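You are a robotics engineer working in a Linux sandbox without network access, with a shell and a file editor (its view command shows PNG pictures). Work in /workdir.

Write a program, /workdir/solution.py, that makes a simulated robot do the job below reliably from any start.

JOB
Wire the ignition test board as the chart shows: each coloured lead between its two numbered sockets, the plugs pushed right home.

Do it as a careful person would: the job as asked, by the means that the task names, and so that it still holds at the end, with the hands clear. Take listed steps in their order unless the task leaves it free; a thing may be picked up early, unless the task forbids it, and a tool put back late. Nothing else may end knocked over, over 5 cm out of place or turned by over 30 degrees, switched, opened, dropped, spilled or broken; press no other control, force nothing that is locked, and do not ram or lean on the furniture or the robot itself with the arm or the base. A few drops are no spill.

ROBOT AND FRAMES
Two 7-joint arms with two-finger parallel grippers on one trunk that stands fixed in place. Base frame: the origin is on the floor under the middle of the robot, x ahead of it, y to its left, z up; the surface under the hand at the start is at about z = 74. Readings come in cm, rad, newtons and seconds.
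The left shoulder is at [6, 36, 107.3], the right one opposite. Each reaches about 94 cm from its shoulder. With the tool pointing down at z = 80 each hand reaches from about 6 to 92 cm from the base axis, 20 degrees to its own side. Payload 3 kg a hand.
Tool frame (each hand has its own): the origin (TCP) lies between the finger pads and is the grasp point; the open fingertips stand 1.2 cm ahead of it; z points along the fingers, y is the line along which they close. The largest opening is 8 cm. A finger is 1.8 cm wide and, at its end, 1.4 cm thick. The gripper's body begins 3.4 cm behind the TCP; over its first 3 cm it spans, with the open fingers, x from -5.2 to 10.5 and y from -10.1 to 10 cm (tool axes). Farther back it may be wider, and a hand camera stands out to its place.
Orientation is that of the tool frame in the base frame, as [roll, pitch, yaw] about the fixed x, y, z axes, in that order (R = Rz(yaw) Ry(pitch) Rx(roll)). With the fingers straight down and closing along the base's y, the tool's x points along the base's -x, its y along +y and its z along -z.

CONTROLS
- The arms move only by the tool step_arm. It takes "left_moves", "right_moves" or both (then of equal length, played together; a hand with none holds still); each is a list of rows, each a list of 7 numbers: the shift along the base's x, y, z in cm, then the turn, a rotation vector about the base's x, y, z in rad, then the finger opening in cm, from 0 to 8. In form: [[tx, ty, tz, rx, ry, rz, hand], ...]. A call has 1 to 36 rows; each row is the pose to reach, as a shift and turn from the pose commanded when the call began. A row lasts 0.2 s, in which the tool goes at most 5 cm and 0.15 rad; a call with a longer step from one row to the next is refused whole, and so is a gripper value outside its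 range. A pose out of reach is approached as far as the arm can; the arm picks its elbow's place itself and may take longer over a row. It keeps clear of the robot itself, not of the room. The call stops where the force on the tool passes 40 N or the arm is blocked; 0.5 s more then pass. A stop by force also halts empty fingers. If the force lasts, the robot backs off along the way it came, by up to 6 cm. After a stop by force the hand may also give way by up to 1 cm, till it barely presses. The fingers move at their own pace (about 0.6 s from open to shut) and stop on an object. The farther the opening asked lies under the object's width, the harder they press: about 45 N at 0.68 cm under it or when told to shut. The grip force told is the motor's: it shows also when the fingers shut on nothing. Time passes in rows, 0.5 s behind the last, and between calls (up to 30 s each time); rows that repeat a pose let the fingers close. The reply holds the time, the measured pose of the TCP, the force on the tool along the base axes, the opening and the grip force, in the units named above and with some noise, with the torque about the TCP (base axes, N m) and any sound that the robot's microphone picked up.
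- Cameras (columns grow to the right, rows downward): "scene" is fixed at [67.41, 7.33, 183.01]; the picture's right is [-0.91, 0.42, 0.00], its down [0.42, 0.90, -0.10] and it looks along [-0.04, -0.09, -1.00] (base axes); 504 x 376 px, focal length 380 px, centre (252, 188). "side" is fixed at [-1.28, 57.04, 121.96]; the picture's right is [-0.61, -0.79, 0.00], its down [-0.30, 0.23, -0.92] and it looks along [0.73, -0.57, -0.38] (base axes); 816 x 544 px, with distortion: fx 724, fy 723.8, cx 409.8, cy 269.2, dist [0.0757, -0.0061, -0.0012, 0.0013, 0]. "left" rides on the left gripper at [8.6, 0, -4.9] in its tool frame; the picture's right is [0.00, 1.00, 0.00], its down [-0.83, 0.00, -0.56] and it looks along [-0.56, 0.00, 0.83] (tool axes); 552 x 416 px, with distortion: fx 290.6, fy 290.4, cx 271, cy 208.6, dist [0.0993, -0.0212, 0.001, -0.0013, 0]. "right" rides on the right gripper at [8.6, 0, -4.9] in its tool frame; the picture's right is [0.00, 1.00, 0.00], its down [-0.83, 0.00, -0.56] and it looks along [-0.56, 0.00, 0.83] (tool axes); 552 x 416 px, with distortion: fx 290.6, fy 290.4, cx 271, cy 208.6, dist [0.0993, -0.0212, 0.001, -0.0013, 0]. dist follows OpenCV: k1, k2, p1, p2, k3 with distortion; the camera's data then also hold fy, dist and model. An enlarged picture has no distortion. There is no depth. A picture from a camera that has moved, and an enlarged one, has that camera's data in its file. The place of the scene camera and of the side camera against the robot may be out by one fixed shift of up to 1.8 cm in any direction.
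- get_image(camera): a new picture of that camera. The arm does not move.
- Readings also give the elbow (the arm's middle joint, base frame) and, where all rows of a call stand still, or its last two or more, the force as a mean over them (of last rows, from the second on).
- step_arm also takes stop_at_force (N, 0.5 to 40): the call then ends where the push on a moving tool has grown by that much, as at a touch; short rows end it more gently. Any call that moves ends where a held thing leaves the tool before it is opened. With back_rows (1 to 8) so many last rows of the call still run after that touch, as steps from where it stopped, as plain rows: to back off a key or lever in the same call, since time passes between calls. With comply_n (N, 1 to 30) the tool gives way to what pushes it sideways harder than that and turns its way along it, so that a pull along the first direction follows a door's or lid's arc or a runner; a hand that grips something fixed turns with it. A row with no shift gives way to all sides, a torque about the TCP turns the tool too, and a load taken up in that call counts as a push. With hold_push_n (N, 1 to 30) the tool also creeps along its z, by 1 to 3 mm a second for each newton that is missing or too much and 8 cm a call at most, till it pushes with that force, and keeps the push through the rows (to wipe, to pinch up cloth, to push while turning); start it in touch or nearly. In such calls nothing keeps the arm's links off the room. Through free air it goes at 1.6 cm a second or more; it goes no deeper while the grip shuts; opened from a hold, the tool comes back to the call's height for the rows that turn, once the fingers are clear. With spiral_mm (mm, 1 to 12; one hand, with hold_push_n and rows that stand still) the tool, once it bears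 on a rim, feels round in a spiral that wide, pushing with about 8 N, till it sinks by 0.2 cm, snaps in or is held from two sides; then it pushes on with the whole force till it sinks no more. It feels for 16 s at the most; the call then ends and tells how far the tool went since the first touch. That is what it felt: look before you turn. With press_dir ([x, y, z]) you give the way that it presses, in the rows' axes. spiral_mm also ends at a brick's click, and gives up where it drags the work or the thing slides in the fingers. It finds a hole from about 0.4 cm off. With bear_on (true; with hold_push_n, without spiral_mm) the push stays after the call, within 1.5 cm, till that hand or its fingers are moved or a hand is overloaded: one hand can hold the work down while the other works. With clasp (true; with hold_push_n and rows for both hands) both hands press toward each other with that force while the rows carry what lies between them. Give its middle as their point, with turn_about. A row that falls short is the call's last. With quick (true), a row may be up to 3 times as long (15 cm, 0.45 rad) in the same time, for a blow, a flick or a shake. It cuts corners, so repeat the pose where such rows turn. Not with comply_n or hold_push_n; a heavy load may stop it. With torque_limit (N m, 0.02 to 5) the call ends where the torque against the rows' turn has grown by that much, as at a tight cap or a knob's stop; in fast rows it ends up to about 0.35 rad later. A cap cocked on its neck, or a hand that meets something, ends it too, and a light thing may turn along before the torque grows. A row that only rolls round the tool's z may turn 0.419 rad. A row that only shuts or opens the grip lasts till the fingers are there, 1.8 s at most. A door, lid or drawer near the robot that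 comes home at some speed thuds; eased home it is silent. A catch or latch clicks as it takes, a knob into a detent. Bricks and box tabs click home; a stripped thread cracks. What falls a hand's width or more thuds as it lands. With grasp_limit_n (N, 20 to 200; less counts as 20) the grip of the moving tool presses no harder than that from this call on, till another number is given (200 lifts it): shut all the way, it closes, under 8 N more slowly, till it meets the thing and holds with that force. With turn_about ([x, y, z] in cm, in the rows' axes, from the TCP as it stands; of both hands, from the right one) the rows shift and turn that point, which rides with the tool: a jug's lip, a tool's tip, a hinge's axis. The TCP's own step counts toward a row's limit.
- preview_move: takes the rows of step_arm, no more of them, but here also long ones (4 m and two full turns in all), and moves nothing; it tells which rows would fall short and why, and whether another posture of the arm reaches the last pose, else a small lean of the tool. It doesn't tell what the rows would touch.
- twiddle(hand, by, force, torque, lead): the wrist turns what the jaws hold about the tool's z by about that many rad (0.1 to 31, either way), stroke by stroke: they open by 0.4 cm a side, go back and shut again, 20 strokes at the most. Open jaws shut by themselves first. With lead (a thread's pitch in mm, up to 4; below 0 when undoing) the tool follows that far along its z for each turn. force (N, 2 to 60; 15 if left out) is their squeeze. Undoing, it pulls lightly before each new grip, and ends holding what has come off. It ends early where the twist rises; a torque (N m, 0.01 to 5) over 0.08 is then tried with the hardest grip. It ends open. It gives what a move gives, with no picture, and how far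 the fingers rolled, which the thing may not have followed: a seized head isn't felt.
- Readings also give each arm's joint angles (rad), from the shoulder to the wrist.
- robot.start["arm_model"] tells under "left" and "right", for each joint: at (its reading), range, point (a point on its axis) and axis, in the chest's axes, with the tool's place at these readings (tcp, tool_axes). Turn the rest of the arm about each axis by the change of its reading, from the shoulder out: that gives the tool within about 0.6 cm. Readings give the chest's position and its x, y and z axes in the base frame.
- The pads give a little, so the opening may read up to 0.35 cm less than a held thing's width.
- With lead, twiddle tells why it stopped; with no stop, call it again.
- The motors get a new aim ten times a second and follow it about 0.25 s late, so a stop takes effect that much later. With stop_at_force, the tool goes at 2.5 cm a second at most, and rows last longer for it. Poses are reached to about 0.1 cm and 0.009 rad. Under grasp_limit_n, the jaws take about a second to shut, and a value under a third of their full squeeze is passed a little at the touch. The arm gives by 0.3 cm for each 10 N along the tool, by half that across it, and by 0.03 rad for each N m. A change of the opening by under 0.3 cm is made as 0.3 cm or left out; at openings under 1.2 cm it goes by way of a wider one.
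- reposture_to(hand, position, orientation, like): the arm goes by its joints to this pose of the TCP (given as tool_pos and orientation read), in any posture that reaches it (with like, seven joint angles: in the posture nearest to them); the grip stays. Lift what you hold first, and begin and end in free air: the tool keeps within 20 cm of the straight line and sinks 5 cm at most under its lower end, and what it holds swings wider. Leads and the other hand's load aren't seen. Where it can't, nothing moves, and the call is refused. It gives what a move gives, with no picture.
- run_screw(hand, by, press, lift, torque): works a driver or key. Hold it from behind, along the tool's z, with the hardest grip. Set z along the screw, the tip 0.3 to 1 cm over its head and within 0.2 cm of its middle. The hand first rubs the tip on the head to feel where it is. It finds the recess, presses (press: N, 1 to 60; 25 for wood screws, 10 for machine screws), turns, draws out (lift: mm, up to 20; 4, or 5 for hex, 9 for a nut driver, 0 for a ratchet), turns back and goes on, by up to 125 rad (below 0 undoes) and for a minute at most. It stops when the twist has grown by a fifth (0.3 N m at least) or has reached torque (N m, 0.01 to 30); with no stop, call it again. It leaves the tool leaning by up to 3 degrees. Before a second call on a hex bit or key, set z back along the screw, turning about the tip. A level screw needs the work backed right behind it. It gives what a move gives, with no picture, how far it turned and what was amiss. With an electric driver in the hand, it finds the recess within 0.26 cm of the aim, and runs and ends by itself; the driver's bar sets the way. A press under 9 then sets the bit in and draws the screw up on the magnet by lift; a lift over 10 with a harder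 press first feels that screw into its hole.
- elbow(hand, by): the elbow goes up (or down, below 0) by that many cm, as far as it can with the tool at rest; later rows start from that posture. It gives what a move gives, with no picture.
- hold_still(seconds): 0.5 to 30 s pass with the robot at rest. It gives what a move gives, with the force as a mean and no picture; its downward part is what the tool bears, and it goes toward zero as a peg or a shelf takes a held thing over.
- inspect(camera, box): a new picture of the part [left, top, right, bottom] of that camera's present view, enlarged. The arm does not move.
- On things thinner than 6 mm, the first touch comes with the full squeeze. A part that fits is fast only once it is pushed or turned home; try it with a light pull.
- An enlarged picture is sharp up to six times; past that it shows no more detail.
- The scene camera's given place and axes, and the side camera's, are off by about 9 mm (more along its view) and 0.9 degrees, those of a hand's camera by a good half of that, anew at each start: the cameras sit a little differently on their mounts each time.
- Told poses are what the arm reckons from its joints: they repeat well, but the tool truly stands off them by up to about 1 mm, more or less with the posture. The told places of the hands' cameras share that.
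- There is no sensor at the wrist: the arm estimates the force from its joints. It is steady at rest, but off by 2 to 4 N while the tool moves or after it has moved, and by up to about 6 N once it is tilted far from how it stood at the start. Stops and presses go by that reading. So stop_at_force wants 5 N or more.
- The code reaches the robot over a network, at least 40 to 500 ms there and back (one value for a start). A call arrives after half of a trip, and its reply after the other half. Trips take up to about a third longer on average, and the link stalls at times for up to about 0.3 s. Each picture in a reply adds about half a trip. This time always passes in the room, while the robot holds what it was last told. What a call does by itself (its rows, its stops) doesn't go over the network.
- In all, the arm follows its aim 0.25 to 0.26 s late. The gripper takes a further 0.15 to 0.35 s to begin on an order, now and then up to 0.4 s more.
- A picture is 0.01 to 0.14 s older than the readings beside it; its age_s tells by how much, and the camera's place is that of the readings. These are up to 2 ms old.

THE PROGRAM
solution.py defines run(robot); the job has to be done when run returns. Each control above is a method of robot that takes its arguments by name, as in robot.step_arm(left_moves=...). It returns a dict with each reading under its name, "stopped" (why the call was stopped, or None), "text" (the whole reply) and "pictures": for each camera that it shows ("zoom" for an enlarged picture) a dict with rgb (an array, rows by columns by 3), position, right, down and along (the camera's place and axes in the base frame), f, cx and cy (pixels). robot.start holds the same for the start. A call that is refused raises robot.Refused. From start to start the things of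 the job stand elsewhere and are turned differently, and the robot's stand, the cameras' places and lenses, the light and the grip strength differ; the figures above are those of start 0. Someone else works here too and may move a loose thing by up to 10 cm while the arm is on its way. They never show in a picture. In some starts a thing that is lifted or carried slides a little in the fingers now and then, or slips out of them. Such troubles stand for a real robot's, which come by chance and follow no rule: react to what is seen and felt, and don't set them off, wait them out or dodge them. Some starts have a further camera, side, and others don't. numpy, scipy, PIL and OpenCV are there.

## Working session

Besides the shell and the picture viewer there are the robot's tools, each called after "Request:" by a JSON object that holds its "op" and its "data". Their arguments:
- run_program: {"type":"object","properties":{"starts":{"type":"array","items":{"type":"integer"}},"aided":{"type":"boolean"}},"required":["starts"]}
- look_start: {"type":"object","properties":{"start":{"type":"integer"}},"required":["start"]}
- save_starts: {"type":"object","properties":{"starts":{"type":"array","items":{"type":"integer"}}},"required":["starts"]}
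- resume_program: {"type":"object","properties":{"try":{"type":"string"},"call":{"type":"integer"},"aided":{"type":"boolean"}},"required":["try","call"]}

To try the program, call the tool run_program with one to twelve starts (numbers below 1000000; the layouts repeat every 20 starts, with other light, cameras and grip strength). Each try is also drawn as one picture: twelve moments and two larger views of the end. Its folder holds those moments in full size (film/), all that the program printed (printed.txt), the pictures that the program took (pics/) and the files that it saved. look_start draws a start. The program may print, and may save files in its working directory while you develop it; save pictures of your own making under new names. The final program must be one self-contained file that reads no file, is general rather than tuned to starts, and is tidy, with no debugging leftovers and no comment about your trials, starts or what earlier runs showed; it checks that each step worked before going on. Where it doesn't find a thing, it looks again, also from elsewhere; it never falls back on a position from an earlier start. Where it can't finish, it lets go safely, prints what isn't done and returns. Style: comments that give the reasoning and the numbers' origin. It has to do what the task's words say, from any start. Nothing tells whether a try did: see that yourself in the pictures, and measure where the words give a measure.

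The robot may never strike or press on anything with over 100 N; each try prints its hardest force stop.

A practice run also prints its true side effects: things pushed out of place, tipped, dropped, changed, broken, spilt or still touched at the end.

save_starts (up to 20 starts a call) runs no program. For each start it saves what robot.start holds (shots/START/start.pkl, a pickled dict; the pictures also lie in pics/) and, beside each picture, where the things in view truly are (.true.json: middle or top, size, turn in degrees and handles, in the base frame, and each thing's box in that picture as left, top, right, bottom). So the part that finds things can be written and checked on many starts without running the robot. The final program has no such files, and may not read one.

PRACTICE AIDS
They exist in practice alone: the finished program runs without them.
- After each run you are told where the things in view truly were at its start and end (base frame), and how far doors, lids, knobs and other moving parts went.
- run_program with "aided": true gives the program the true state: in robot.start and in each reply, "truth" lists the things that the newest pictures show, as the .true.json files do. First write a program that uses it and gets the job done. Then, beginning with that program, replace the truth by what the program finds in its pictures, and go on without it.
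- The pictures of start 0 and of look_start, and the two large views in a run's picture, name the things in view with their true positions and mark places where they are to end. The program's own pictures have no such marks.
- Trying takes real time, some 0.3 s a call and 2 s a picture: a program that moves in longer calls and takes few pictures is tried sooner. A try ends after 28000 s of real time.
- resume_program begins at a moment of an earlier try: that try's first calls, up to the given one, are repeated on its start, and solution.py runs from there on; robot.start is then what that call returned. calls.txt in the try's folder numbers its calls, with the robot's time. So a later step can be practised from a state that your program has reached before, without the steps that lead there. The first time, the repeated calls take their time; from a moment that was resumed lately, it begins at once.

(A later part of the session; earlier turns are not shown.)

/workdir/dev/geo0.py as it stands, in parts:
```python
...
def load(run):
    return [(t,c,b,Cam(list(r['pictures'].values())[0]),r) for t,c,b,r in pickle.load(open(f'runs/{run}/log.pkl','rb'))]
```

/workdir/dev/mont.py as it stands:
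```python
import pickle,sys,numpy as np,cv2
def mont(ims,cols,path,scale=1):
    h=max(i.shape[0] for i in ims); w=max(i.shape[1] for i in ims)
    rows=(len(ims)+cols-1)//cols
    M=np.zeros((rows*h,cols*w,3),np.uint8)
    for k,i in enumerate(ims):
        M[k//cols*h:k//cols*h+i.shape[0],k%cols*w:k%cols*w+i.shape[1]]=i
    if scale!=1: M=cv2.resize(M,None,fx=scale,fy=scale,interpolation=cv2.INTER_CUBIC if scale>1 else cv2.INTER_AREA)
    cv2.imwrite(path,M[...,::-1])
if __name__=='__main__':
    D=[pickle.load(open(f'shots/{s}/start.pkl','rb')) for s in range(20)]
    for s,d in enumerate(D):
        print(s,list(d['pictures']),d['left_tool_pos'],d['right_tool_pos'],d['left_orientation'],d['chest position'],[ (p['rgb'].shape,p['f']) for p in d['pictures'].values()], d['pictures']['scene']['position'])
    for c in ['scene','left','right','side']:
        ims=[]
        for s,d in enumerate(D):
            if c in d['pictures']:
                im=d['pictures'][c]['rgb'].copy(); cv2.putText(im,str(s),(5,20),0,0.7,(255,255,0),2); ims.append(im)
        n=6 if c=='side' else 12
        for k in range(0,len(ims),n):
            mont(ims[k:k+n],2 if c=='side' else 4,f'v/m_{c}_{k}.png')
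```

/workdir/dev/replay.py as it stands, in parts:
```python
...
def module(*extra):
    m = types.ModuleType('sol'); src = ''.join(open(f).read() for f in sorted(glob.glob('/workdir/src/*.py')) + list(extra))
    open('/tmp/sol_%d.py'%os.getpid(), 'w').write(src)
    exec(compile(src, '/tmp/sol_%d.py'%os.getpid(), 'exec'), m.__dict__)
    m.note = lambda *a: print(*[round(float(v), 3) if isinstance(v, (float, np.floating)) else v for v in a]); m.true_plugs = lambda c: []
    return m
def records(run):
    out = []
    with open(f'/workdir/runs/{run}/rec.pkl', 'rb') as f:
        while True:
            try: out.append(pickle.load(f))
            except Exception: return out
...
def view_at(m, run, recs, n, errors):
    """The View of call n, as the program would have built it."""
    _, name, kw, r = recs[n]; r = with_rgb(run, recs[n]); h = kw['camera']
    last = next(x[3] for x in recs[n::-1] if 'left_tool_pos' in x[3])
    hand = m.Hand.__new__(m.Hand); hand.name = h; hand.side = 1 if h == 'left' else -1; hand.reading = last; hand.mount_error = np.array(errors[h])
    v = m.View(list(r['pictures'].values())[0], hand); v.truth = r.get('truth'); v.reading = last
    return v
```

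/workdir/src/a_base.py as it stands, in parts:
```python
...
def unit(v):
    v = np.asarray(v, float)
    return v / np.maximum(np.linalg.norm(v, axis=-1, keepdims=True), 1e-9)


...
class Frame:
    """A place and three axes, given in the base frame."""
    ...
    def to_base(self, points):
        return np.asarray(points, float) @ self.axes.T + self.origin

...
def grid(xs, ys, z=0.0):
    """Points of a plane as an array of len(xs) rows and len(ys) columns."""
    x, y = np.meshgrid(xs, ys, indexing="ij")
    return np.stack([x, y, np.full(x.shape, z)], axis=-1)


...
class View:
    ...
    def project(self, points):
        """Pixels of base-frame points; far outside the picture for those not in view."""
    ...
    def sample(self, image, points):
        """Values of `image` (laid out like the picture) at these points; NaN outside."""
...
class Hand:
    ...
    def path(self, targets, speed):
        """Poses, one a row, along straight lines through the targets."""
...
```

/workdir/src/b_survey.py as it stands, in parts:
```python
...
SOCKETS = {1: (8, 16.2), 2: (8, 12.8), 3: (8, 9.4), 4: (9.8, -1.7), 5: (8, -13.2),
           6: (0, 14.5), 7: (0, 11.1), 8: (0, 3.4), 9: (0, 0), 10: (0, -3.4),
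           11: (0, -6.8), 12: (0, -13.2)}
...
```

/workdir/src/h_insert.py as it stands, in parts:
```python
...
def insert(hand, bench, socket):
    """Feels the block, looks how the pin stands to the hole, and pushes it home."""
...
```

View /workdir/runs/011_start1/film.png

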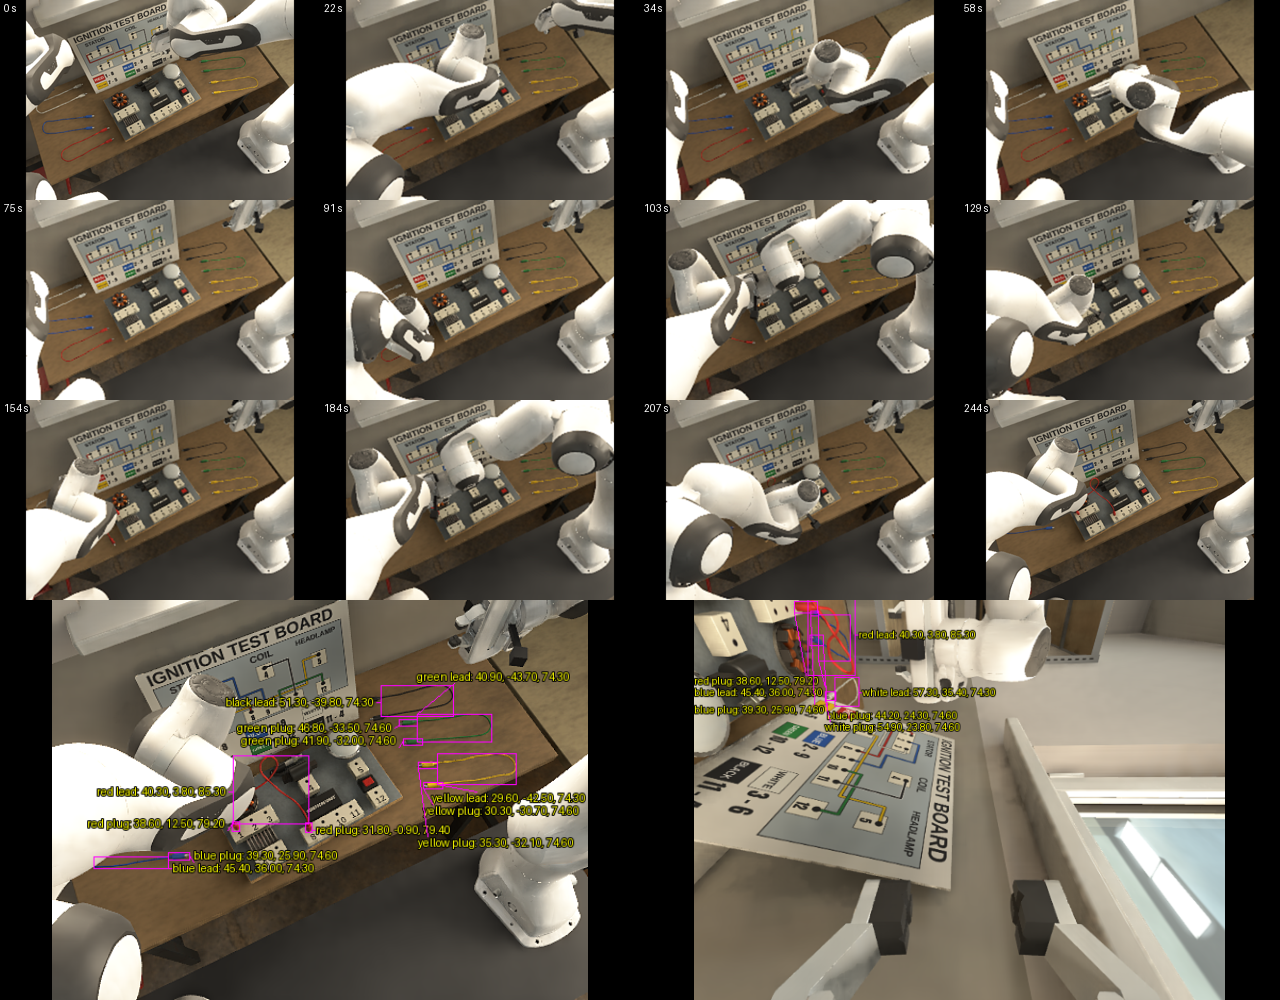

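```bash
cd /workdir && for s in 27 74 66 25 42 80; do echo == $s; grep -v -E "rough|chart|fits|'red'|posture|restored|File|\^\^|~~|Traceback|flipped|^    " runs/011_start$s/my.txt | sed 's/np.float64//g; s/array//g' | cut -c1-230; done
```

```text
== 27
[26 42s] board [31.79   5.268 77.981] -1.02 [53, 49] 0.469 [([-0.217, -0.721, -0.703,  0.011, -0.005,  0.005]), ([-0.023, -0.64 ,  0.737, -0.007,  0.006,  0.007])]
[37 65s] plugs blue [(([ 47.51,  33.62, 306.  ,  13.5 ,   0.  ]), ([0.96, 0.97])), (([ 43.27,  30.61, 301.5 ,   0.  ,   0.  ]), ([0.95, 0.96]))] [0.96, 0.96, 0.95, 0.96, 0.97] [([43.2, 30.6, 74.6], 90), ([47.5, 33.5, 74.6], 90)]
[39 69s] close [ 47.564  33.584 305.625   2.5     0.   ] [0.95  0.969 0.98 ] [47.564 33.584 74.637] [([43.2, 30.6, 74.6], 90), ([47.5, 33.5, 74.6], 90)]
[43 74s] picked -0.001 1.06 [47.5  33.68 75.28] [-0.5 -1.1 -1.9]
[47 83s] meet [40.79  30.268 95.981]
[48 83s] [([42.7, 30.0, 74.6], 90), ([40.8, 32.5, 96.1], 90)]
[50 86s] pin 0.41 [1.5 3.  7.6] [ 1.9 -1.9 -3.7] 1.06
[56 96s] regripped 1.09 [ 2.3 -2.1 -1.7] [2.9 3.6 5.3] 0.063
[59 98s] after [([42.8, 30.1, 74.6], 90), ([40.8, 32.4, 96.0], 90)]
[61 102s] yaws 2 [((-0.68), 40), ((-0.57), 30), ((-0.57), 50)]
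[63 107s] hover [([44.6, 27.8, 75.0], 67), ([40.5, 17.4, 81.0], 0)]
[64 109s] touch [ 0.452 -0.585  0.034] [ 2.4  0.2 -1.5]
[66 110s] press [ 0.452 -0.585  0.034] [2.  0.5 1.1]
[67 110s] tip [0.017 0.033 0.   ] [ 0.119  0.055 -0.034] 2.25 0.622 [([44.6, 27.8, 75.0], 67), ([40.5, 17.4, 80.1], 1)]
[70 114s] over [0.041 0.001 0.47 ]
[71 116s] poke True [-0.029  0.011 -0.33 ] [ 2.1 -3.3 -0.5] False
[73 119s] push True [-0.049  0.001 -1.05 ] [-0.4  0.5  0.9] True
[74 119s] [([44.5, 27.7, 75.0], 68), ([40.0, 17.9, 79.2], 0)] [40.017 17.924 77.981]
[76 122s] joints [0.515, -0.342, 0.028, 2.775, -0.311, 0.66, 1.48] [-0.211, 0.042, -0.154, 2.508, 1.271, 1.782, -1.012]
[81 130s] plugs blue [(([ 44.54,  27.7 , 159.75,  16.5 ,   0.  ]), ([0.95, 0.97]))] [0.96, 0.96] [([44.5, 27.7, 75.0], 68), ([40.0, 17.9, 79.2], 0)]
[81 130s] stuck
cpu 12.0
== 74
[26 42s] board [32.156  0.283 78.025] -0.596 [52, 51] 0.367 [([ 0.131, -0.164,  0.476,  0.003,  0.014,  0.006]), ([ 0.357,  0.365, -0.449, -0.007,  0.002,  0.014])]
[42 73s] plugs green [(([ 46.82, -23.73, 107.25,   0.  ,   0.  ]), ([0.99, 0.99])), (([ 41.84, -25.27, 107.25,   0.  ,   0.  ]), ([0.98, 0.99]))] [0.99, 0.98, 0.99, 0.98, 0.85, 0.58] [([41.9, -25.4, 74.6], 90), ([46.8, -23.8, 74.6
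[44 76s] close [ 41.827 -25.291 107.25    2.      0.   ] [0.979 0.989 0.999] [ 41.827 -25.291  74.67 ] [([41.9, -25.4, 74.6], 90), ([46.8, -23.8, 74.6], 90)]
[48 83s] picked -0.001 1.04 [ 41.86 -25.41  75.31] [-0.1  0.6  2.9]
[51 90s] meet [ 41.156 -24.717  96.025]
[52 90s] [([41.1, -27.1, 96.1], 90), ([47.3, -23.4, 74.6], 90)]
[54 93s] pin 0.39 [0.  0.1 1.3] [ 0.1  0.8 -1.2] 1.04
[60 103s] regripped 1.1 [-0.4 -2.3  2.3] [2.3 0.9 0.7] 0.048
[63 106s] after [([41.2, -27.0, 96.0], 90), ([47.3, -23.4, 74.6], 90)]
[65 109s] yaws 12 [((-0.42), -20), ((-0.35), -10), ((-0.24), 0)]
[67 115s] hover [([32.3, -12.2, 81.1], 0), ([46.8, -21.7, 74.6], 90)]
[68 118s] touch [ 0.336  0.761 -0.17 ] [ 2.8 -1.   3.3]
[70 119s] press [ 0.335  0.768 -0.18 ] [ 1.6 -1.5  6.7]
[71 119s] tip [ 0.081 -0.055 -0.   ] [ 0.04  -0.001  0.18 ] 1.875 0.621 [([32.4, -12.2, 80.1], 0), ([46.8, -21.6, 74.6], 90)]
[73 122s] over [ 0.001 -0.022  0.39 ]
[74 123s] poke True [-0.029 -0.022  0.05 ] [1.6 0.1 0.5] False
[77 127s] touch [ 0.287  0.808 -0.18 ] [ 1.4 -0.8  2.3]
[79 128s] press [ 0.293  0.813 -0.19 ] [-0.2 -0.1  6.5]
[80 128s] tip [ 0.077 -0.026 -0.   ] [0.032 0.04  0.19 ] 1.875 0.636 [([32.4, -12.1, 80.1], 0), ([46.8, -21.6, 74.6], 90)]
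[83 132s] over [-0.031 -0.054  0.41 ]
[84 134s] poke True [-0.031  0.006 -0.2  ] [ 1.1 -0.2  2.3] False
[86 136s] push True [-0.031  0.016 -0.88 ] [0.9 0.6 4. ] True
[87 136s] [([32.1, -13.0, 79.2], 0), ([46.8, -21.6, 74.6], 90)] [ 32.019 -12.916  78.025]
[89 140s] joints [-0.351, 0.094, -0.143, 2.426, 1.159, 1.861, -1.014] [0.166, -0.606, 0.735, 2.899, 0.323, 0.658, 0.922]
[93 146s] plugs green [(([ 46.81, -21.58,   9.75,   0.  ,   0.  ]), ([0.98, 0.99]))] [0.99, 0.99, 0.37, 0.59, 0.46, 0.46, 0.46] [([32.1, -13.0, 79.2], 0), ([46.8, -21.6, 74.6], 90)]
[93 146s] stuck
cpu 14.7
== 66
[26 48s] board [42.721  1.834 78.034] -1.597 [50, 53] 0.586 [([-0.281,  0.293, -0.118, -0.002,  0.003, -0.001]), ([ 0.698, -0.697,  0.066, -0.006,  0.005,  0.01 ])]
[36 72s] plugs green [(([ 57.02, -25.53,  87.  ,   1.5 ,   0.  ]), ([0.99, 0.99])), (([ 52.03, -25.89,  90.  ,   3.  ,   0.  ]), ([0.99, 0.99]))] [0.99, 0.99, 0.99, 0.99, 0.99, 0.59] [([52.1, -25.9, 74.6], 90), ([57.1, -25.5, 74.6
[38 75s] close [ 52.015 -25.849  90.375   0.      0.   ] [0.98  0.987 1.   ] [ 52.015 -25.849  74.634] [([52.1, -25.9, 74.6], 90), ([57.1, -25.5, 74.6], 90)]
[42 82s] picked -0.001 1.08 [ 52.03 -26.02  75.25] [0.1 0.1 0.1]
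[45 90s] meet [ 51.721 -23.166  96.034]
[46 90s] [([51.8, -25.4, 96.1], 90), ([58.0, -25.2, 74.6], 90)]
[48 94s] pin 0.43 [-2.8 -0.4 -1.2] [ 1.3  0.6 -0.4] 1.06
[54 105s] regripped 1.1 [7.5 4.2 2.9] [-3.7 -0.9 -2.8] 0.099
[57 107s] after [([51.7, -25.4, 96.0], 90), ([58.0, -25.2, 74.6], 90)]
[59 112s] yaws 12 [((-0.44), -20), ((-0.35), -10), ((-0.24), 0)]
[61 118s] hover [([42.8, -10.6, 81.2], 1), ([57.8, -25.0, 74.6], 90)]
[62 120s] touch [ 0.23   0.851 -0.238] [2.  1.7 1.5]
[64 122s] press [ 0.281  0.833 -0.248] [0.4 1.8 4. ]
[65 122s] tip [ 0.025 -0.041  0.   ] [0.034 0.058 0.248] 2.25 0.605 [([42.8, -10.5, 80.1], 1), ([57.8, -25.0, 74.6], 90)]
[68 127s] over [-0.012  0.037  0.45 ]
[69 129s] poke True [ 0.008 -0.013 -0.18 ] [-0.1 -0.1  2.1] False
[71 132s] push True [-0.032  0.007 -0.94 ] [1.3 0.5 1.5] True
[72 132s] [([42.5, -11.4, 79.2], 0), ([57.8, -25.1, 74.6], 90)] [ 42.353 -11.361  78.034]
[74 136s] joints [-0.326, 0.113, -0.202, 2.403, 1.138, 1.887, -1.023] [0.126, -0.216, 0.517, 2.651, -0.12, 0.565, 1.086]
[78 143s] plugs green [(([ 57.7 , -25.12,   3.  ,   0.  ,   0.  ]), ([0.99, 0.99]))] [0.99, 0.99, 0.59, 0.65, 0.53] [([42.5, -11.4, 79.2], 0), ([57.8, -25.1, 74.6], 90)]
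[78 143s] stuck
cpu 12.2
== 25
[26 40s] board [41.54   7.701 77.958] 0.451 [52, 50] 0.666 [([-0.28 ,  0.435,  0.404,  0.007,  0.003, -0.005]), ([ 0.39 ,  0.447,  0.854, -0.005,  0.001, -0.004])]
[37 65s] plugs blue [(([ 48.7 ,  35.56, 266.25,   0.  ,   0.  ]), ([0.97, 0.99])), (([ 53.9 ,  35.22, 267.  ,   1.5 ,   0.  ]), ([0.97, 0.98]))] [0.98, 0.97, 0.98, 0.97, 0.58, 0.97] [([48.6, 35.7, 74.6], 90), ([53.8, 35.4, 74.6], 
[39 68s] close [ 53.847  35.25  266.625   5.5     0.   ] [0.953 0.964 0.99 ] [53.847 35.25  74.68 ] [([48.6, 35.7, 74.6], 90), ([53.8, 35.4, 74.6], 90)]
[43 73s] picked 0.001 1.08 [53.82 35.45 75.31] [ 0.8  0.2 -0.4]
[46 80s] meet [50.54  32.701 95.958]
[47 80s] [([47.7, 35.7, 74.6], 90), ([50.5, 35.0, 96.0], 90)]
[49 82s] pin 0.43 [-2.7 -2.2 -1.9] [ 0.6 -0.8 -1.8] 1.08
[55 92s] regripped 1.11 [ 3.5  0.9 -0.8] [-2.7 -0.3 -1.6] 0.068
[58 94s] after [([47.8, 35.7, 74.6], 90), ([50.5, 34.9, 95.9], 90)]
[60 99s] yaws 2 [((-0.68), 40), ((-0.57), 30), ((-0.57), 50)]
[62 104s] hover [([48.1, 33.1, 74.6], 90), ([49.9, 20.0, 81.0], 1)]
[63 106s] touch [ 0.587 -0.671 -0.042] [-0.4 -1.2  0.8]
[65 107s] press [ 0.589 -0.659 -0.052] [-0.7 -0.8  2.8]
[66 107s] tip [ 0.062 -0.048  0.   ] [-0.098 -0.064  0.052] 2.125 0.647 [([48.1, 33.2, 74.6], 90), ([50.0, 19.9, 80.1], 0)]
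[69 111s] over [-0.005  0.017  0.38 ]
[70 112s] poke True [-0.055 -0.013  0.03 ] [0.2 0.7 1.2] False
[73 115s] touch [ 0.559 -0.605 -0.022] [0.8 0.1 0.3]
[75 116s] press [ 0.571 -0.603 -0.032] [0.5 0.3 2.9]
[76 116s] tip [ 0.052 -0.081  0.   ] [-0.136 -0.092  0.032] 1.875 0.65 [([48.0, 33.2, 74.6], 90), ([50.0, 20.0, 80.1], 0)]
[79 120s] over [0.054 0.04  0.39 ]
[80 121s] poke True [ 0.004 -0.01   0.03 ] [ 0.4 -0.8 -0.1] False
[83 124s] touch [ 0.525 -0.62  -0.022] [-0.6  0.   1.6]
[85 126s] press [ 0.535 -0.63  -0.032] [-0.9  0.3  4.1]
[86 126s] tip [ 0.072 -0.076  0.   ] [-0.138 -0.046  0.032] 1.875 0.631 [([48.0, 33.2, 74.6], 90), ([50.0, 20.0, 80.1], 1)]
[89 129s] over [ 0.047 -0.048  0.37 ]
[90 131s] poke True [-0.033  0.012 -0.   ] [ 0.4 -1.5 -0.4] False
<run_path>.Trouble: the pin did not find socket 2
cpu 14.4
== 42
[26 41s] board [40.866 -7.517 77.984] 4.22 [52, 52] 0.573 [([ 0.064,  0.214, -0.104, -0.003, -0.   , -0.009]), ([-0.178,  0.025,  0.84 ,  0.009, -0.002, -0.003])]
[36 62s] plugs yellow [(([ 41.44, -35.64,  72.75,   3.  ,   0.03]), ([0.97, 0.99])), (([ 46.35, -37.36,  71.25,   1.5 ,   0.03]), ([0.95, 0.97]))] [0.98, 0.96, 0.98, 0.96, 0.54, 0.54, 0.55, 0.55] [([41.5, -35.6, 74.6], 90), ([46.4
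[38 65s] close [ 46.351 -37.358  70.875  -0.5     0.069] [0.948 0.972 1.   ] [ 46.351 -37.358  74.664] [([41.5, -35.6, 74.6], 90), ([46.4, -37.3, 74.6], 90)]
[42 70s] picked -0.001 1.09 [ 46.22 -37.53  75.26] [-1.   0.1  0.4]
[45 77s] meet [ 49.866 -32.517  95.984]
[46 77s] [([41.3, -35.2, 74.6], 90), ([49.9, -34.7, 96.1], 90)]
[48 80s] pin 0.45 [-4.1  0.7  2.8] [-0.9  0.  -1.3] 1.09
[54 90s] regripped 1.09 [ 0.1  1.6 -0.4] [-5.5 -0.4  0.5] 0.07
[57 92s] after [([41.3, -35.1, 74.6], 90), ([49.9, -34.6, 96.0], 90)]
[59 96s] yaws 5 [((-0.09), 0), ((-0.02), -10), ((0.05), 10)]
[61 102s] hover [([41.8, -33.2, 74.6], 90), ([49.9, -19.2, 80.9], 0)]
[62 104s] touch [0.038 0.831 0.081] [ 0.4  0.2 -1. ]
[64 105s] press [0.041 0.841 0.072] [ 0.3 -0.3  1.5]
[65 105s] tip [ 0.041 -0.029  0.   ] [ 0.059  0.046 -0.072] 2.125 0.674 [([41.8, -33.2, 74.6], 90), ([49.9, -19.3, 80.1], 0)]
[68 108s] over [-0.011 -0.053  0.43 ]
[69 110s] poke True [-0.051 -0.043 -0.33 ] [ 0.2  0.6 -1. ] False
[71 112s] push False [ 0.029 -0.013 -1.01 ] [-6.8 -3.9 21.1] True
[72 112s] [([41.8, -33.1, 74.6], 90), ([49.9, -20.2, 79.2], 2)] [ 49.815 -20.092  77.984]
[74 117s] joints [-0.079, 0.017, -0.229, 2.538, 1.316, 1.745, -1.007] [0.098, -0.122, 0.262, 2.623, -0.096, 0.449, 0.447]
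[78 122s] plugs yellow [(([ 41.72, -33.22, 203.25,   6.  ,   0.03]), ([0.96, 0.98]))] [0.97, 0.97, 0.54, 0.96, 0.55, 0.57, 0.55, 0.56] [([41.8, -33.1, 74.6], 90), ([49.8, -20.2, 79.2], 2)]
[80 128s] close [ 41.696 -33.18  206.625   1.      0.013] [0.943 0.974 0.965] [ 41.696 -33.18   74.619] [([41.8, -33.1, 74.6], 90), ([49.8, -20.2, 79.2], 2)]
[84 134s] picked 0.101 1.09 [ 41.78 -33.11  75.29] [-0.8  0.9 -0.1]
[87 143s] meet [ 49.866 -32.517  95.984]
[88 143s] [([50.0, -34.8, 96.0], 90), ([49.8, -20.2, 79.2], 2)]
[90 146s] pin 0.42 [-3.9  1.   2.1] [-0.9  0.  -1. ] 1.09
[96 155s] regripped 1.12 [-0.2  0.1 -1. ] [-4.8  1.3 -0.1] 0.116
[99 158s] after [([49.9, -34.8, 96.0], 90), ([49.8, -20.2, 79.2], 2)]
[101 161s] yaws 7 [((-0.57), -30), ((-0.46), -20), ((-0.35), -10)]
[103 167s] hover [([40.5, 4.2, 81.1], 1), ([49.8, -20.2, 79.2], 2)]
[104 169s] touch [ 0.415  0.709 -0.068] [-0.8  0.1  0.9]
[106 170s] press [ 0.415  0.719 -0.078] [-0.6 -0.2  2.7]
[107 170s] tip [0.2  0.02 0.  ] [0.118 0.07  0.078] 2.25 0.623 [([40.6, 4.2, 80.1], 1), ([49.8, -20.2, 79.2], 2)]
[110 174s] over [0.073 0.021 0.37 ]
[111 176s] poke True [ 0.023 -0.029 -0.   ] [-0.7  0.6 -1.1] False
[114 179s] touch [ 0.41   0.734 -0.089] [ 0.5 -0.1  0.5]
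[116 180s] press [ 0.41   0.734 -0.099] [ 0.3 -0.5  2.4]
[117 180s] tip [0.172 0.017 0.   ] [0.028 0.079 0.099] 3.0 0.623 [([40.5, 4.3, 80.1], 1), ([49.8, -20.2, 79.2], 1)]
[120 184s] over [-0.018 -0.008  0.41 ]
[121 185s] poke True [-0.028  0.052 -0.01 ] [-0.5  0.5  0.2] False
[124 188s] touch [ 0.4    0.652 -0.079] [-1.  -0.4  0.4]
[126 189s] press [ 0.415  0.649 -0.088] [-1.3 -1.1  2.7]
[127 189s] tip [ 0.225 -0.014  0.   ] [0.069 0.05  0.088] 3.25 0.623 [([40.5, 4.2, 80.1], 1), ([49.8, -20.2, 79.2], 1)]
[130 194s] over [0.005 0.022 0.32 ]
[131 195s] poke True [-0.045  0.012 -0.02 ] [-0.4  0.2 -0.8] False
<run_path>.Trouble: the pin did not find socket 7
cpu 16.9
== 80
[26 54s] board [55.434 -4.818 77.978] 0.364 [51, 52] 0.386 [([-0.084, -0.018,  0.688, -0.007, -0.003, -0.005]), ([ 0.052, -0.001,  0.574, -0.003,  0.001,  0.002])]
[37 84s] plugs white [(([ 83.29,  24.31, 292.5 ,  15.  ,   0.  ]), ([0.99, 0.99])), (([ 78.38,  23.28, 281.25,   0.  ,   0.  ]), ([0.97, 0.99]))] [0.99, 0.98, 0.98, 0.99, 0.7, 0.6, 0.52, 0.54] [([78.5, 23.2, 74.6], 90), ([83.6, 24
[41 94s] cord [74.934 40.472 75.278] ((-89.99999999999999), (0.0)) 0.25 [ 1.1 -0.6  0.7]
[49 115s] plugs white [(([ 62.4,  17.4, 267. ,  10.5,   0. ]), ([0.98, 0.96])), (([ 69.33,  23.76, 274.5 ,  -3.  ,   0.  ]), ([0.96, 0.99]))] [0.97, 0.97, 0.97, 0.97, 0.97, 0.95] [([69.5, 23.7, 74.6], 90), ([62.5, 17.4, 74.6], 90)
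[51 119s] close [ 62.404  17.389 266.625  11.5     0.019] [0.981 0.968 0.989] [62.404 17.389 74.844] [([69.5, 23.7, 74.6], 90), ([62.5, 17.4, 74.6], 90)]
[55 127s] picked 0.009 1.07 [62.36 17.51 75.27] [ 0.2  0.9 -0.7]
[58 136s] meet [64.267 20.182 95.978]
[59 136s] [([70.1, 23.2, 74.7], 83), ([64.4, 22.5, 96.1], 91)]
[61 140s] pin 0.4 [ 2.6 -3.1 -0.2] [ 0.1 -1.3 -1.5] 1.07
[67 152s] regripped 1.1 [1.  1.3 0.7] [ 2.  -1.7 -2.8] 0.077
[70 156s] after [([70.0, 23.1, 74.6], 90), ([64.3, 22.5, 95.9], 91)]
[72 161s] yaws 6 [((-0.68), 40), ((-0.57), 30), ((-0.57), 50)]
[74 166s] hover [([69.3, 21.2, 74.8], 78), ([56.0, 9.1, 81.1], 1)]
[75 170s] touch [ 0.516 -0.634 -0.133] [ 0.4 -0.6 -0.2]
[77 172s] press [ 0.516 -0.634 -0.143] [ 0.1 -0.3  2.5]
[78 172s] tip [0.032 0.078 0.   ] [0.09  0.105 0.143] 3.875 0.563 [([69.3, 21.2, 74.8], 78), ([56.0, 9.1, 80.1], 1)]
[81 178s] over [0.056 0.036 0.37 ]
[82 180s] poke True [0.056 0.096 0.01 ] [ 0.8  0.5 -1. ] False
[85 185s] touch [ 0.511 -0.668 -0.163] [ 0.8 -0.6  0.4]
[87 187s] press [ 0.511 -0.668 -0.163] [ 0.4 -0.2  2.7]
[88 187s] tip [0.061 0.09  0.   ] [0.07  0.094 0.163] 5.0 0.581 [([69.5, 21.0, 74.8], 79), ([56.0, 9.1, 80.1], 2)]
[90 191s] over [-0.016  0.019  0.42 ]
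[91 194s] poke True [-0.056  0.009 -0.34 ] [1.  0.5 0.8] False
[93 197s] push False [-0.056 -0.041 -0.93 ] [-6.7  6.1 23.8] True
[94 197s] [([69.4, 20.9, 74.8], 79), ([55.5, 9.7, 79.2], 2)] [55.342  9.682 77.978]
[96 202s] joints [0.654, 0.168, -0.129, 2.22, -0.283, 0.695, 1.436] [-0.257, 0.161, -0.335, 2.346, 1.101, 1.948, -1.035]
[100 209s] plugs white [(([69.29, 20.96, -4.5 , 16.5 ,  0.  ]), ([0.97, 0.99])), (([ 52.48,  11.8 ,  71.25, -13.5 ,   0.03]), ([0.72,  nan]))] [0.98, 0.98, 0.66] [([69.4, 20.9, 74.8], 79), ([55.5, 9.7, 79.2], 2)]
[102 215s] close [69.306 20.962 -4.5   14.5    0.056] [0.975 0.966 0.988] [69.306 20.962 74.941] [([69.4, 20.9, 74.8], 79), ([55.5, 9.7, 79.2], 2)]
[106 222s] picked 0.064 1.05 [69.22 21.03 75.23] [0.9 0.2 0. ]
[109 232s] meet [64.267 20.182 95.978]
[110 232s] [([64.3, 22.3, 96.3], 80), ([55.5, 9.7, 79.2], 2)]
[112 236s] pin 0.42 [ 3.7 -1.5 -3.7] [ 1.6 -0.2 -2.2] 1.05
[118 249s] regripped 1.1 [ 0.6  0.9 -1.4] [ 2.7 -3.  -2. ] 0.062
[121 252s] after [([64.3, 22.4, 96.0], 90), ([55.5, 9.7, 79.2], 2)]
[123 258s] yaws 3 [((-0.68), 40), ((-0.57), 30), ((-0.57), 50)]
[125 263s] hover [([63.9, 4.1, 81.0], 0), ([55.5, 9.7, 79.2], 2)]
[126 267s] touch [ 0.545 -0.625 -0.023] [ 1.2 -0.9  0.6]
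[128 269s] press [ 0.479 -0.682 -0.033] [ 2.  -0.1  2.9]
[129 269s] tip [0.022 0.003 0.   ] [-0.01   0.135  0.033] 2.5 0.681 [([63.9, 4.0, 80.1], 0), ([55.5, 9.7, 79.2], 1)]
[132 274s] over [-0.066  0.063  0.38 ]
[133 276s] poke True [-0.036  0.013  0.02 ] [-0.8  0.9  0.6] False
[136 281s] touch [ 0.545 -0.566 -0.043] [ 0.6  0.8 -0.6]
[138 283s] press [ 0.545 -0.566 -0.043] [0.2 1.2 1.6]
[139 283s] tip [0.05  0.026 0.   ] [0.01  0.12  0.043] 3.375 0.683 [([64.0, 4.1, 80.1], 1), ([55.5, 9.7, 79.2], 1)]
[142 289s] over [-0.013  0.017  0.44 ]
[143 291s] poke True [-0.063 -0.003  0.02 ] [0.7 0.4 1.7] False
[146 295s] touch [ 0.56  -0.599 -0.043] [-1.5  0.8  0.4]
[148 297s] press [ 0.584 -0.604 -0.043] [-1.8  1.2  2.6]
[149 297s] tip [0.022 0.006 0.   ] [-0.02   0.128  0.043] 3.625 0.7 [([64.0, 4.1, 80.1], 1), ([55.5, 9.7, 79.2], 1)]
[152 303s] over [-0.055  0.045  0.35 ]
[153 305s] poke True [-0.025 -0.005 -0.01 ] [-2.6  0.7  0.6] False
<run_path>.Trouble: the pin did not find socket 3
cpu 19.2
```

```bash
cd /workdir && cat dev/replay.py dev/m.py && ls runs/011_start25/pics | tr '\n' ' '
```

```text
"""Offline access to a recorded run."""
import pickle, glob, cv2, numpy as np, types, os
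np.set_printoptions(precision=3, suppress=True, linewidth=170)
def module(*extra):
    m = types.ModuleType('sol'); src = ''.join(open(f).read() for f in sorted(glob.glob('/workdir/src/*.py')) + list(extra))
    open('/tmp/sol_%d.py'%os.getpid(), 'w').write(src)
    exec(compile(src, '/tmp/sol_%d.py'%os.getpid(), 'exec'), m.__dict__)
    m.note = lambda *a: print(*[round(float(v), 3) if isinstance(v, (float, np.floating)) else v for v in a]); m.true_plugs = lambda c: []
    return m
def records(run):
    out = []
    with open(f'/workdir/runs/{run}/rec.pkl', 'rb') as f:
        while True:
            try: out.append(pickle.load(f))
            except Exception: return out
import functools
@functools.lru_cache(None)
def files(run):
    """call number -> number in the picture files' names"""
    nums = sorted({int(os.path.basename(f).split('_')[0]) for f in glob.glob(f'/workdir/runs/{run}/pics/*.png')})
    calls = [r[0] for r in records(run) if r[3].get('pictures')]
    if len(nums) > len(calls): nums = nums[len(nums) - len(calls):] if calls[0] else nums[:1] + nums[len(nums) - len(calls) + 1:]
    return dict(zip(calls, nums))
def pic_file(run, n):
    return glob.glob(f'/workdir/runs/{run}/pics/{files(run)[n]:03d}_*.png')[0]
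def with_rgb(run, rec):
    n, name, kw, r = rec; r = dict(r)
    if r.get('pictures'):
        k = files(run)[n]
        r['pictures'] = {c: dict(p, rgb=cv2.imread(f'/workdir/runs/{run}/pics/{k:03d}_{c}.png')[..., ::-1].copy()) for c, p in r['pictures'].items()}
    return r
class End(BaseException): pass
class Replay:
    class Refused(Exception): pass
    def __init__(s, run):
        s.run = run; s.recs = records(run); s.start = with_rgb(run, s.recs[0]); s.n = 0; s.truth = None
    def __getattr__(s, name):
        def f(**kw):
            s.n += 1
            if s.n >= len(s.recs) or s.recs[s.n][1] != name: raise End(f'{s.n} {name}')
            r = with_rgb(s.run, s.recs[s.n])
            if r.get('pictures'): s.truth = r.get('truth')
            return r
        return f
def view_at(m, run, recs, n, errors):
    """The View of call n, as the program would have built it."""
    _, name, kw, r = recs[n]; r = with_rgb(run, recs[n]); h = kw['camera']
    last = next(x[3] for x in recs[n::-1] if 'left_tool_pos' in x[3])
    hand = m.Hand.__new__(m.Hand); hand.name = h; hand.side = 1 if h == 'left' else -1; hand.reading = last; hand.mount_error = np.array(errors[h])
    v = m.View(list(r['pictures'].values())[0], hand); v.truth = r.get('truth'); v.reading = last
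    return v
import sys,cv2,numpy as np
sys.path.insert(0,'dev')
from mont import mont
# usage: m.py out cols width files...
ims=[]; W=int(sys.argv[3])
for f in sys.argv[4:]:
    im=cv2.imread(f)[...,::-1].copy(); s=W/im.shape[1]; im=cv2.resize(im,None,fx=s,fy=s,interpolation=cv2.INTER_AREA if s<1 else cv2.INTER_CUBIC); cv2.putText(im,f.split('/')[-1][:-4],(3,12),0,0.45,(255,255,0),1); ims.append(im)
mont(ims,int(sys.argv[2]),sys.argv[1])
000_left.json 000_left.png 000_right.json 000_right.png 000_scene.json 000_scene.png 000_side.json 000_side.png 005_left.json 005_left.png 007_left.json 007_left.png 010_left.json 010_left.png 012_left.json 012_left.png 015_left.json 015_left.png 017_left.json 017_left.png 021_right.json 021_right.png 024_right.json 024_right.png 026_right.json 026_right.png 029_right.json 029_right.png 031_right.json 031_right.png 036_right.json 036_right.png 037_zoom.json 037_zoom.png 038_zoom.json 038_zoom.png 044_left.json 044_left.png 047_left.json 047_left.png 049_left.json 049_left.png 059_zoom.json 059_zoom.png 067_left.json 067_left.png 073_zoom.json 073_zoom.png 074_zoom.json 074_zoom.png 078_zoom.json 078_zoom.png 081_zoom.json 081_zoom.png 083_zoom.json 083_zoom.png 089_zoom.json 089_zoom.png 092_zoom.json 092_zoom.png 094_zoom.json 094_zoom.png 100_zoom.json 100_zoom.png 103_zoom.json 103_zoom.png 106_zoom.json 106_zoom.png 111_zoom.json 111_zoom.png 
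```

```bash
cd /workdir && P=runs/011_start25/pics; python3 dev/m.py v/a.png 4 400 $P/059_zoom.png $P/067_left.png $P/073_zoom.png $P/074_zoom.png $P/078_zoom.png $P/081_zoom.png $P/083_zoom.png $P/089_zoom.png $P/092_zoom.png $P/094_zoom.png $P/100_zoom.png $P/111_zoom.png; python3 -c "
import cv2; print(cv2.imread('$P/083_zoom.png').shape)"; cat $P/083_zoom.json
```

```text
(417, 552, 3)
{"position": [42.79, 13.66, 83.93], "right": [-0.6488, 0.761, 0.0045], "down": [0.5284, 0.4463, 0.7222], "along": [0.5476, 0.4709, -0.6917], "f": 1162.6, "cx": 195.1, "cy": -82.0, "age_s": 0.035}
```

View /workdir/v/a.png

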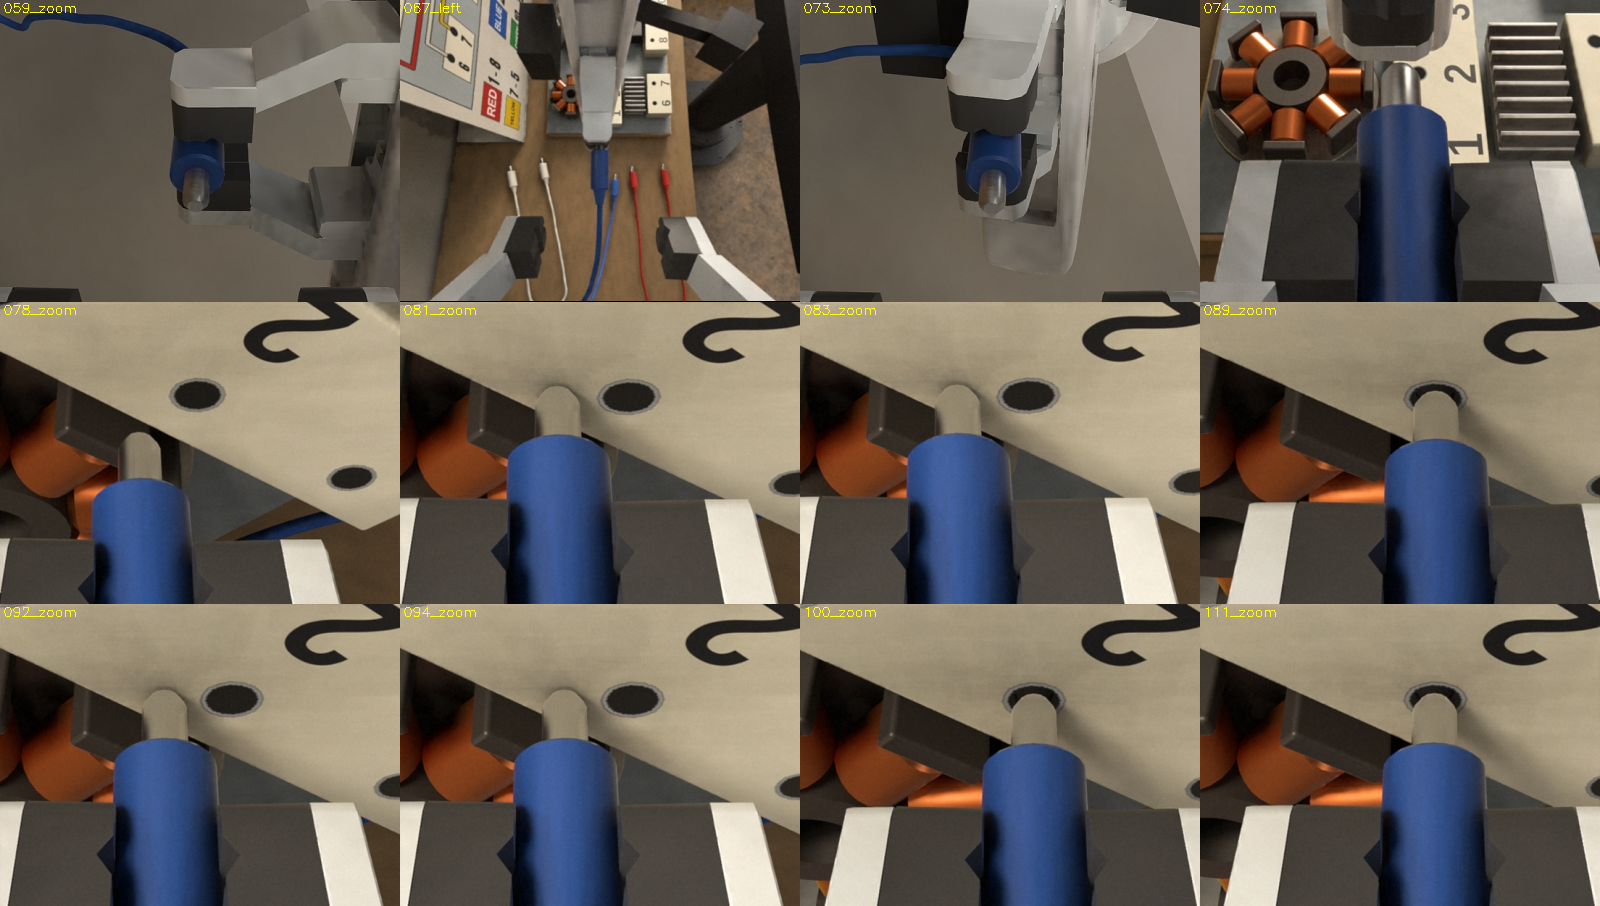

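```bash
cd /workdir && cat > dev/t12.py <<'EOF'
import sys,re; sys.path.insert(0,'dev')
from replay import *
from mont import mont
m=module()
def cal(run):
    o,ax,err,cream,co,cax=pickle.load(open(f'/workdir/runs/{run}/cal.pkl','rb'))
    return m.Frame(o,ax),err,cream,m.Frame(co,cax)
def attempts(run):
    out=[];cur=None
    for l in open(f'/workdir/runs/{run}/my.txt'):
        g=re.match(r'\[(\d+) \d+s\] (\w+) ?(.*)',l)
        if not g: continue
        n,tag,rest=int(g[1]),g[2],g[3]
        if tag=='yaws': sock=int(rest.split()[0]); grp=n
        if tag=='tip': cur=dict(run=run,sock=sock,press=n,grp=grp); out.append(cur)
        if tag=='poke': cur['poke']=n
        if tag=='push': cur['push']=n
    return out
if __name__=='__main__':
    ims=[]
    for s in (25,27,3,80,42,74,66,1):
        run=f'011_start{s}'; recs=records(run); board,err,cream,chart=cal(run)
        for a in attempts(run):
            v=view_at(m,run,recs,a['poke']+1,err); hole=board.to_base((*m.SOCKETS[a['sock']],0))
            c=v.project(hole).astype(int)
            im=np.pad(v.rgb,((100,100),(100,100),(0,0)))[c[1]+100-45:c[1]+100+95,c[0]+100-70:c[0]+100+70].astype(np.uint8)
            im=cv2.resize(im,None,fx=1.8,fy=1.8,interpolation=cv2.INTER_CUBIC)
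            cv2.putText(im,f"{s} {a['poke']} {'HIT' if 'push' in a else 'miss'}",(3,14),0,0.5,(255,0,0),1); ims.append(im)
    mont(ims,6,'v/a.png')
EOF
python3 dev/t12.py
```

```text
(no output)
```

View /workdir/v/a.png

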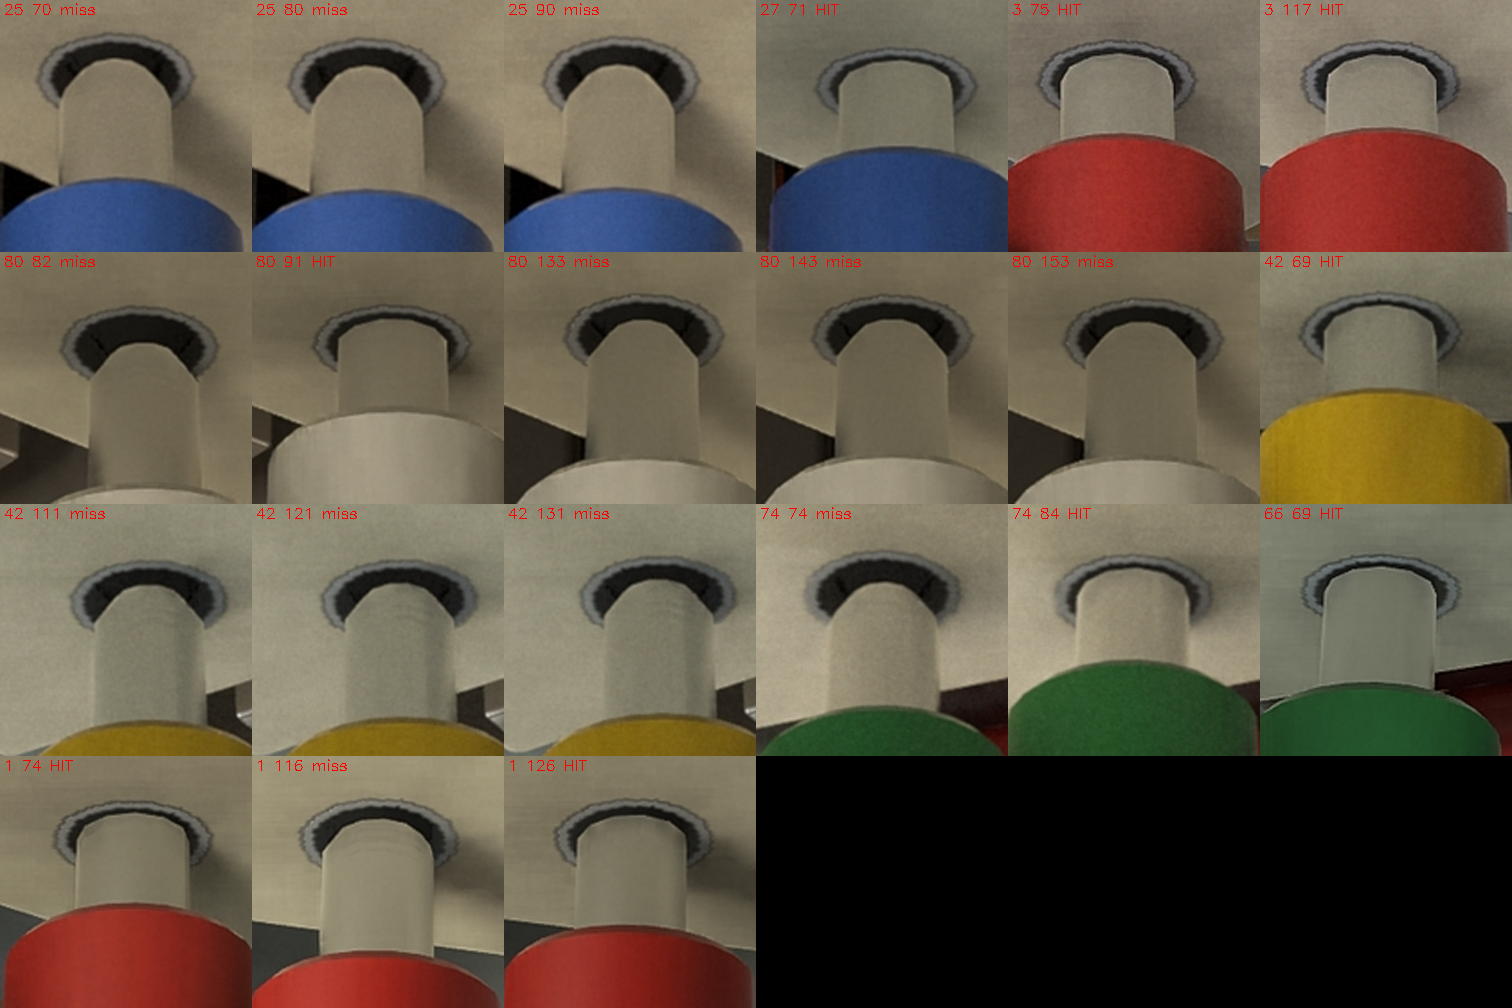

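```bash
cd /workdir && cat > dev/t13.py <<'EOF'
from t12 import *
ims=[]
for s,k in ((25,0),(80,2),(42,1),(27,0)):
    run=f'011_start{s}'; recs=records(run); board,err,cream,chart=cal(run)
    a=attempts(run)[k]
    for n in (a['press'],a['poke']+1)+((a['push']+1,) if 'push' in a else (a['press']-2,)):
        v=view_at(m,run,recs,n,err)
        # a plane through the nominal tip, facing the camera, fixed to the tool
        tip=v.tool.to_base(m.TIP_AHEAD); ray=m.unit(tip-v.camera.origin); sx=v.tool.axes[:,1]; sy=np.cross(ray,sx)
        g=m.grid(np.arange(-0.5,1.1,0.004),np.arange(-0.9,0.9,0.004))
        im=np.nan_to_num(v.sample(v.rgb,tip+g[...,:1]*sy+g[...,1:2]*sx))
        im=np.clip((im-im.mean())*1.5+128,0,255).astype(np.uint8)
        for y in range(0,400,25): cv2.line(im,(0,y),(450,y),(255,0,0) if y==125 else (0,255,255),1) if y in(100,125,150,275,300) else None
        cv2.putText(im,f"{s} {n} z={tip[2]-board.origin[2]:.2f}",(3,14),0,0.5,(255,0,0),1); ims.append(im)
mont(ims,3,'v/a.png')
EOF
cd dev && cd .. && PYTHONPATH=dev python3 dev/t13.py
```

```text
Traceback (most recent call last):
  File "/workdir/dev/t13.py", line 1, in <module>
    from t12 import *
  File "/workdir/dev/t12.py", line 2, in <module>
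    from replay import *
  File "/workdir/dev/replay.py", line 2, in <module>
    import pickle, glob, cv2, numpy as np, types, os
ModuleNotFoundError: No module named 'cv2'
```

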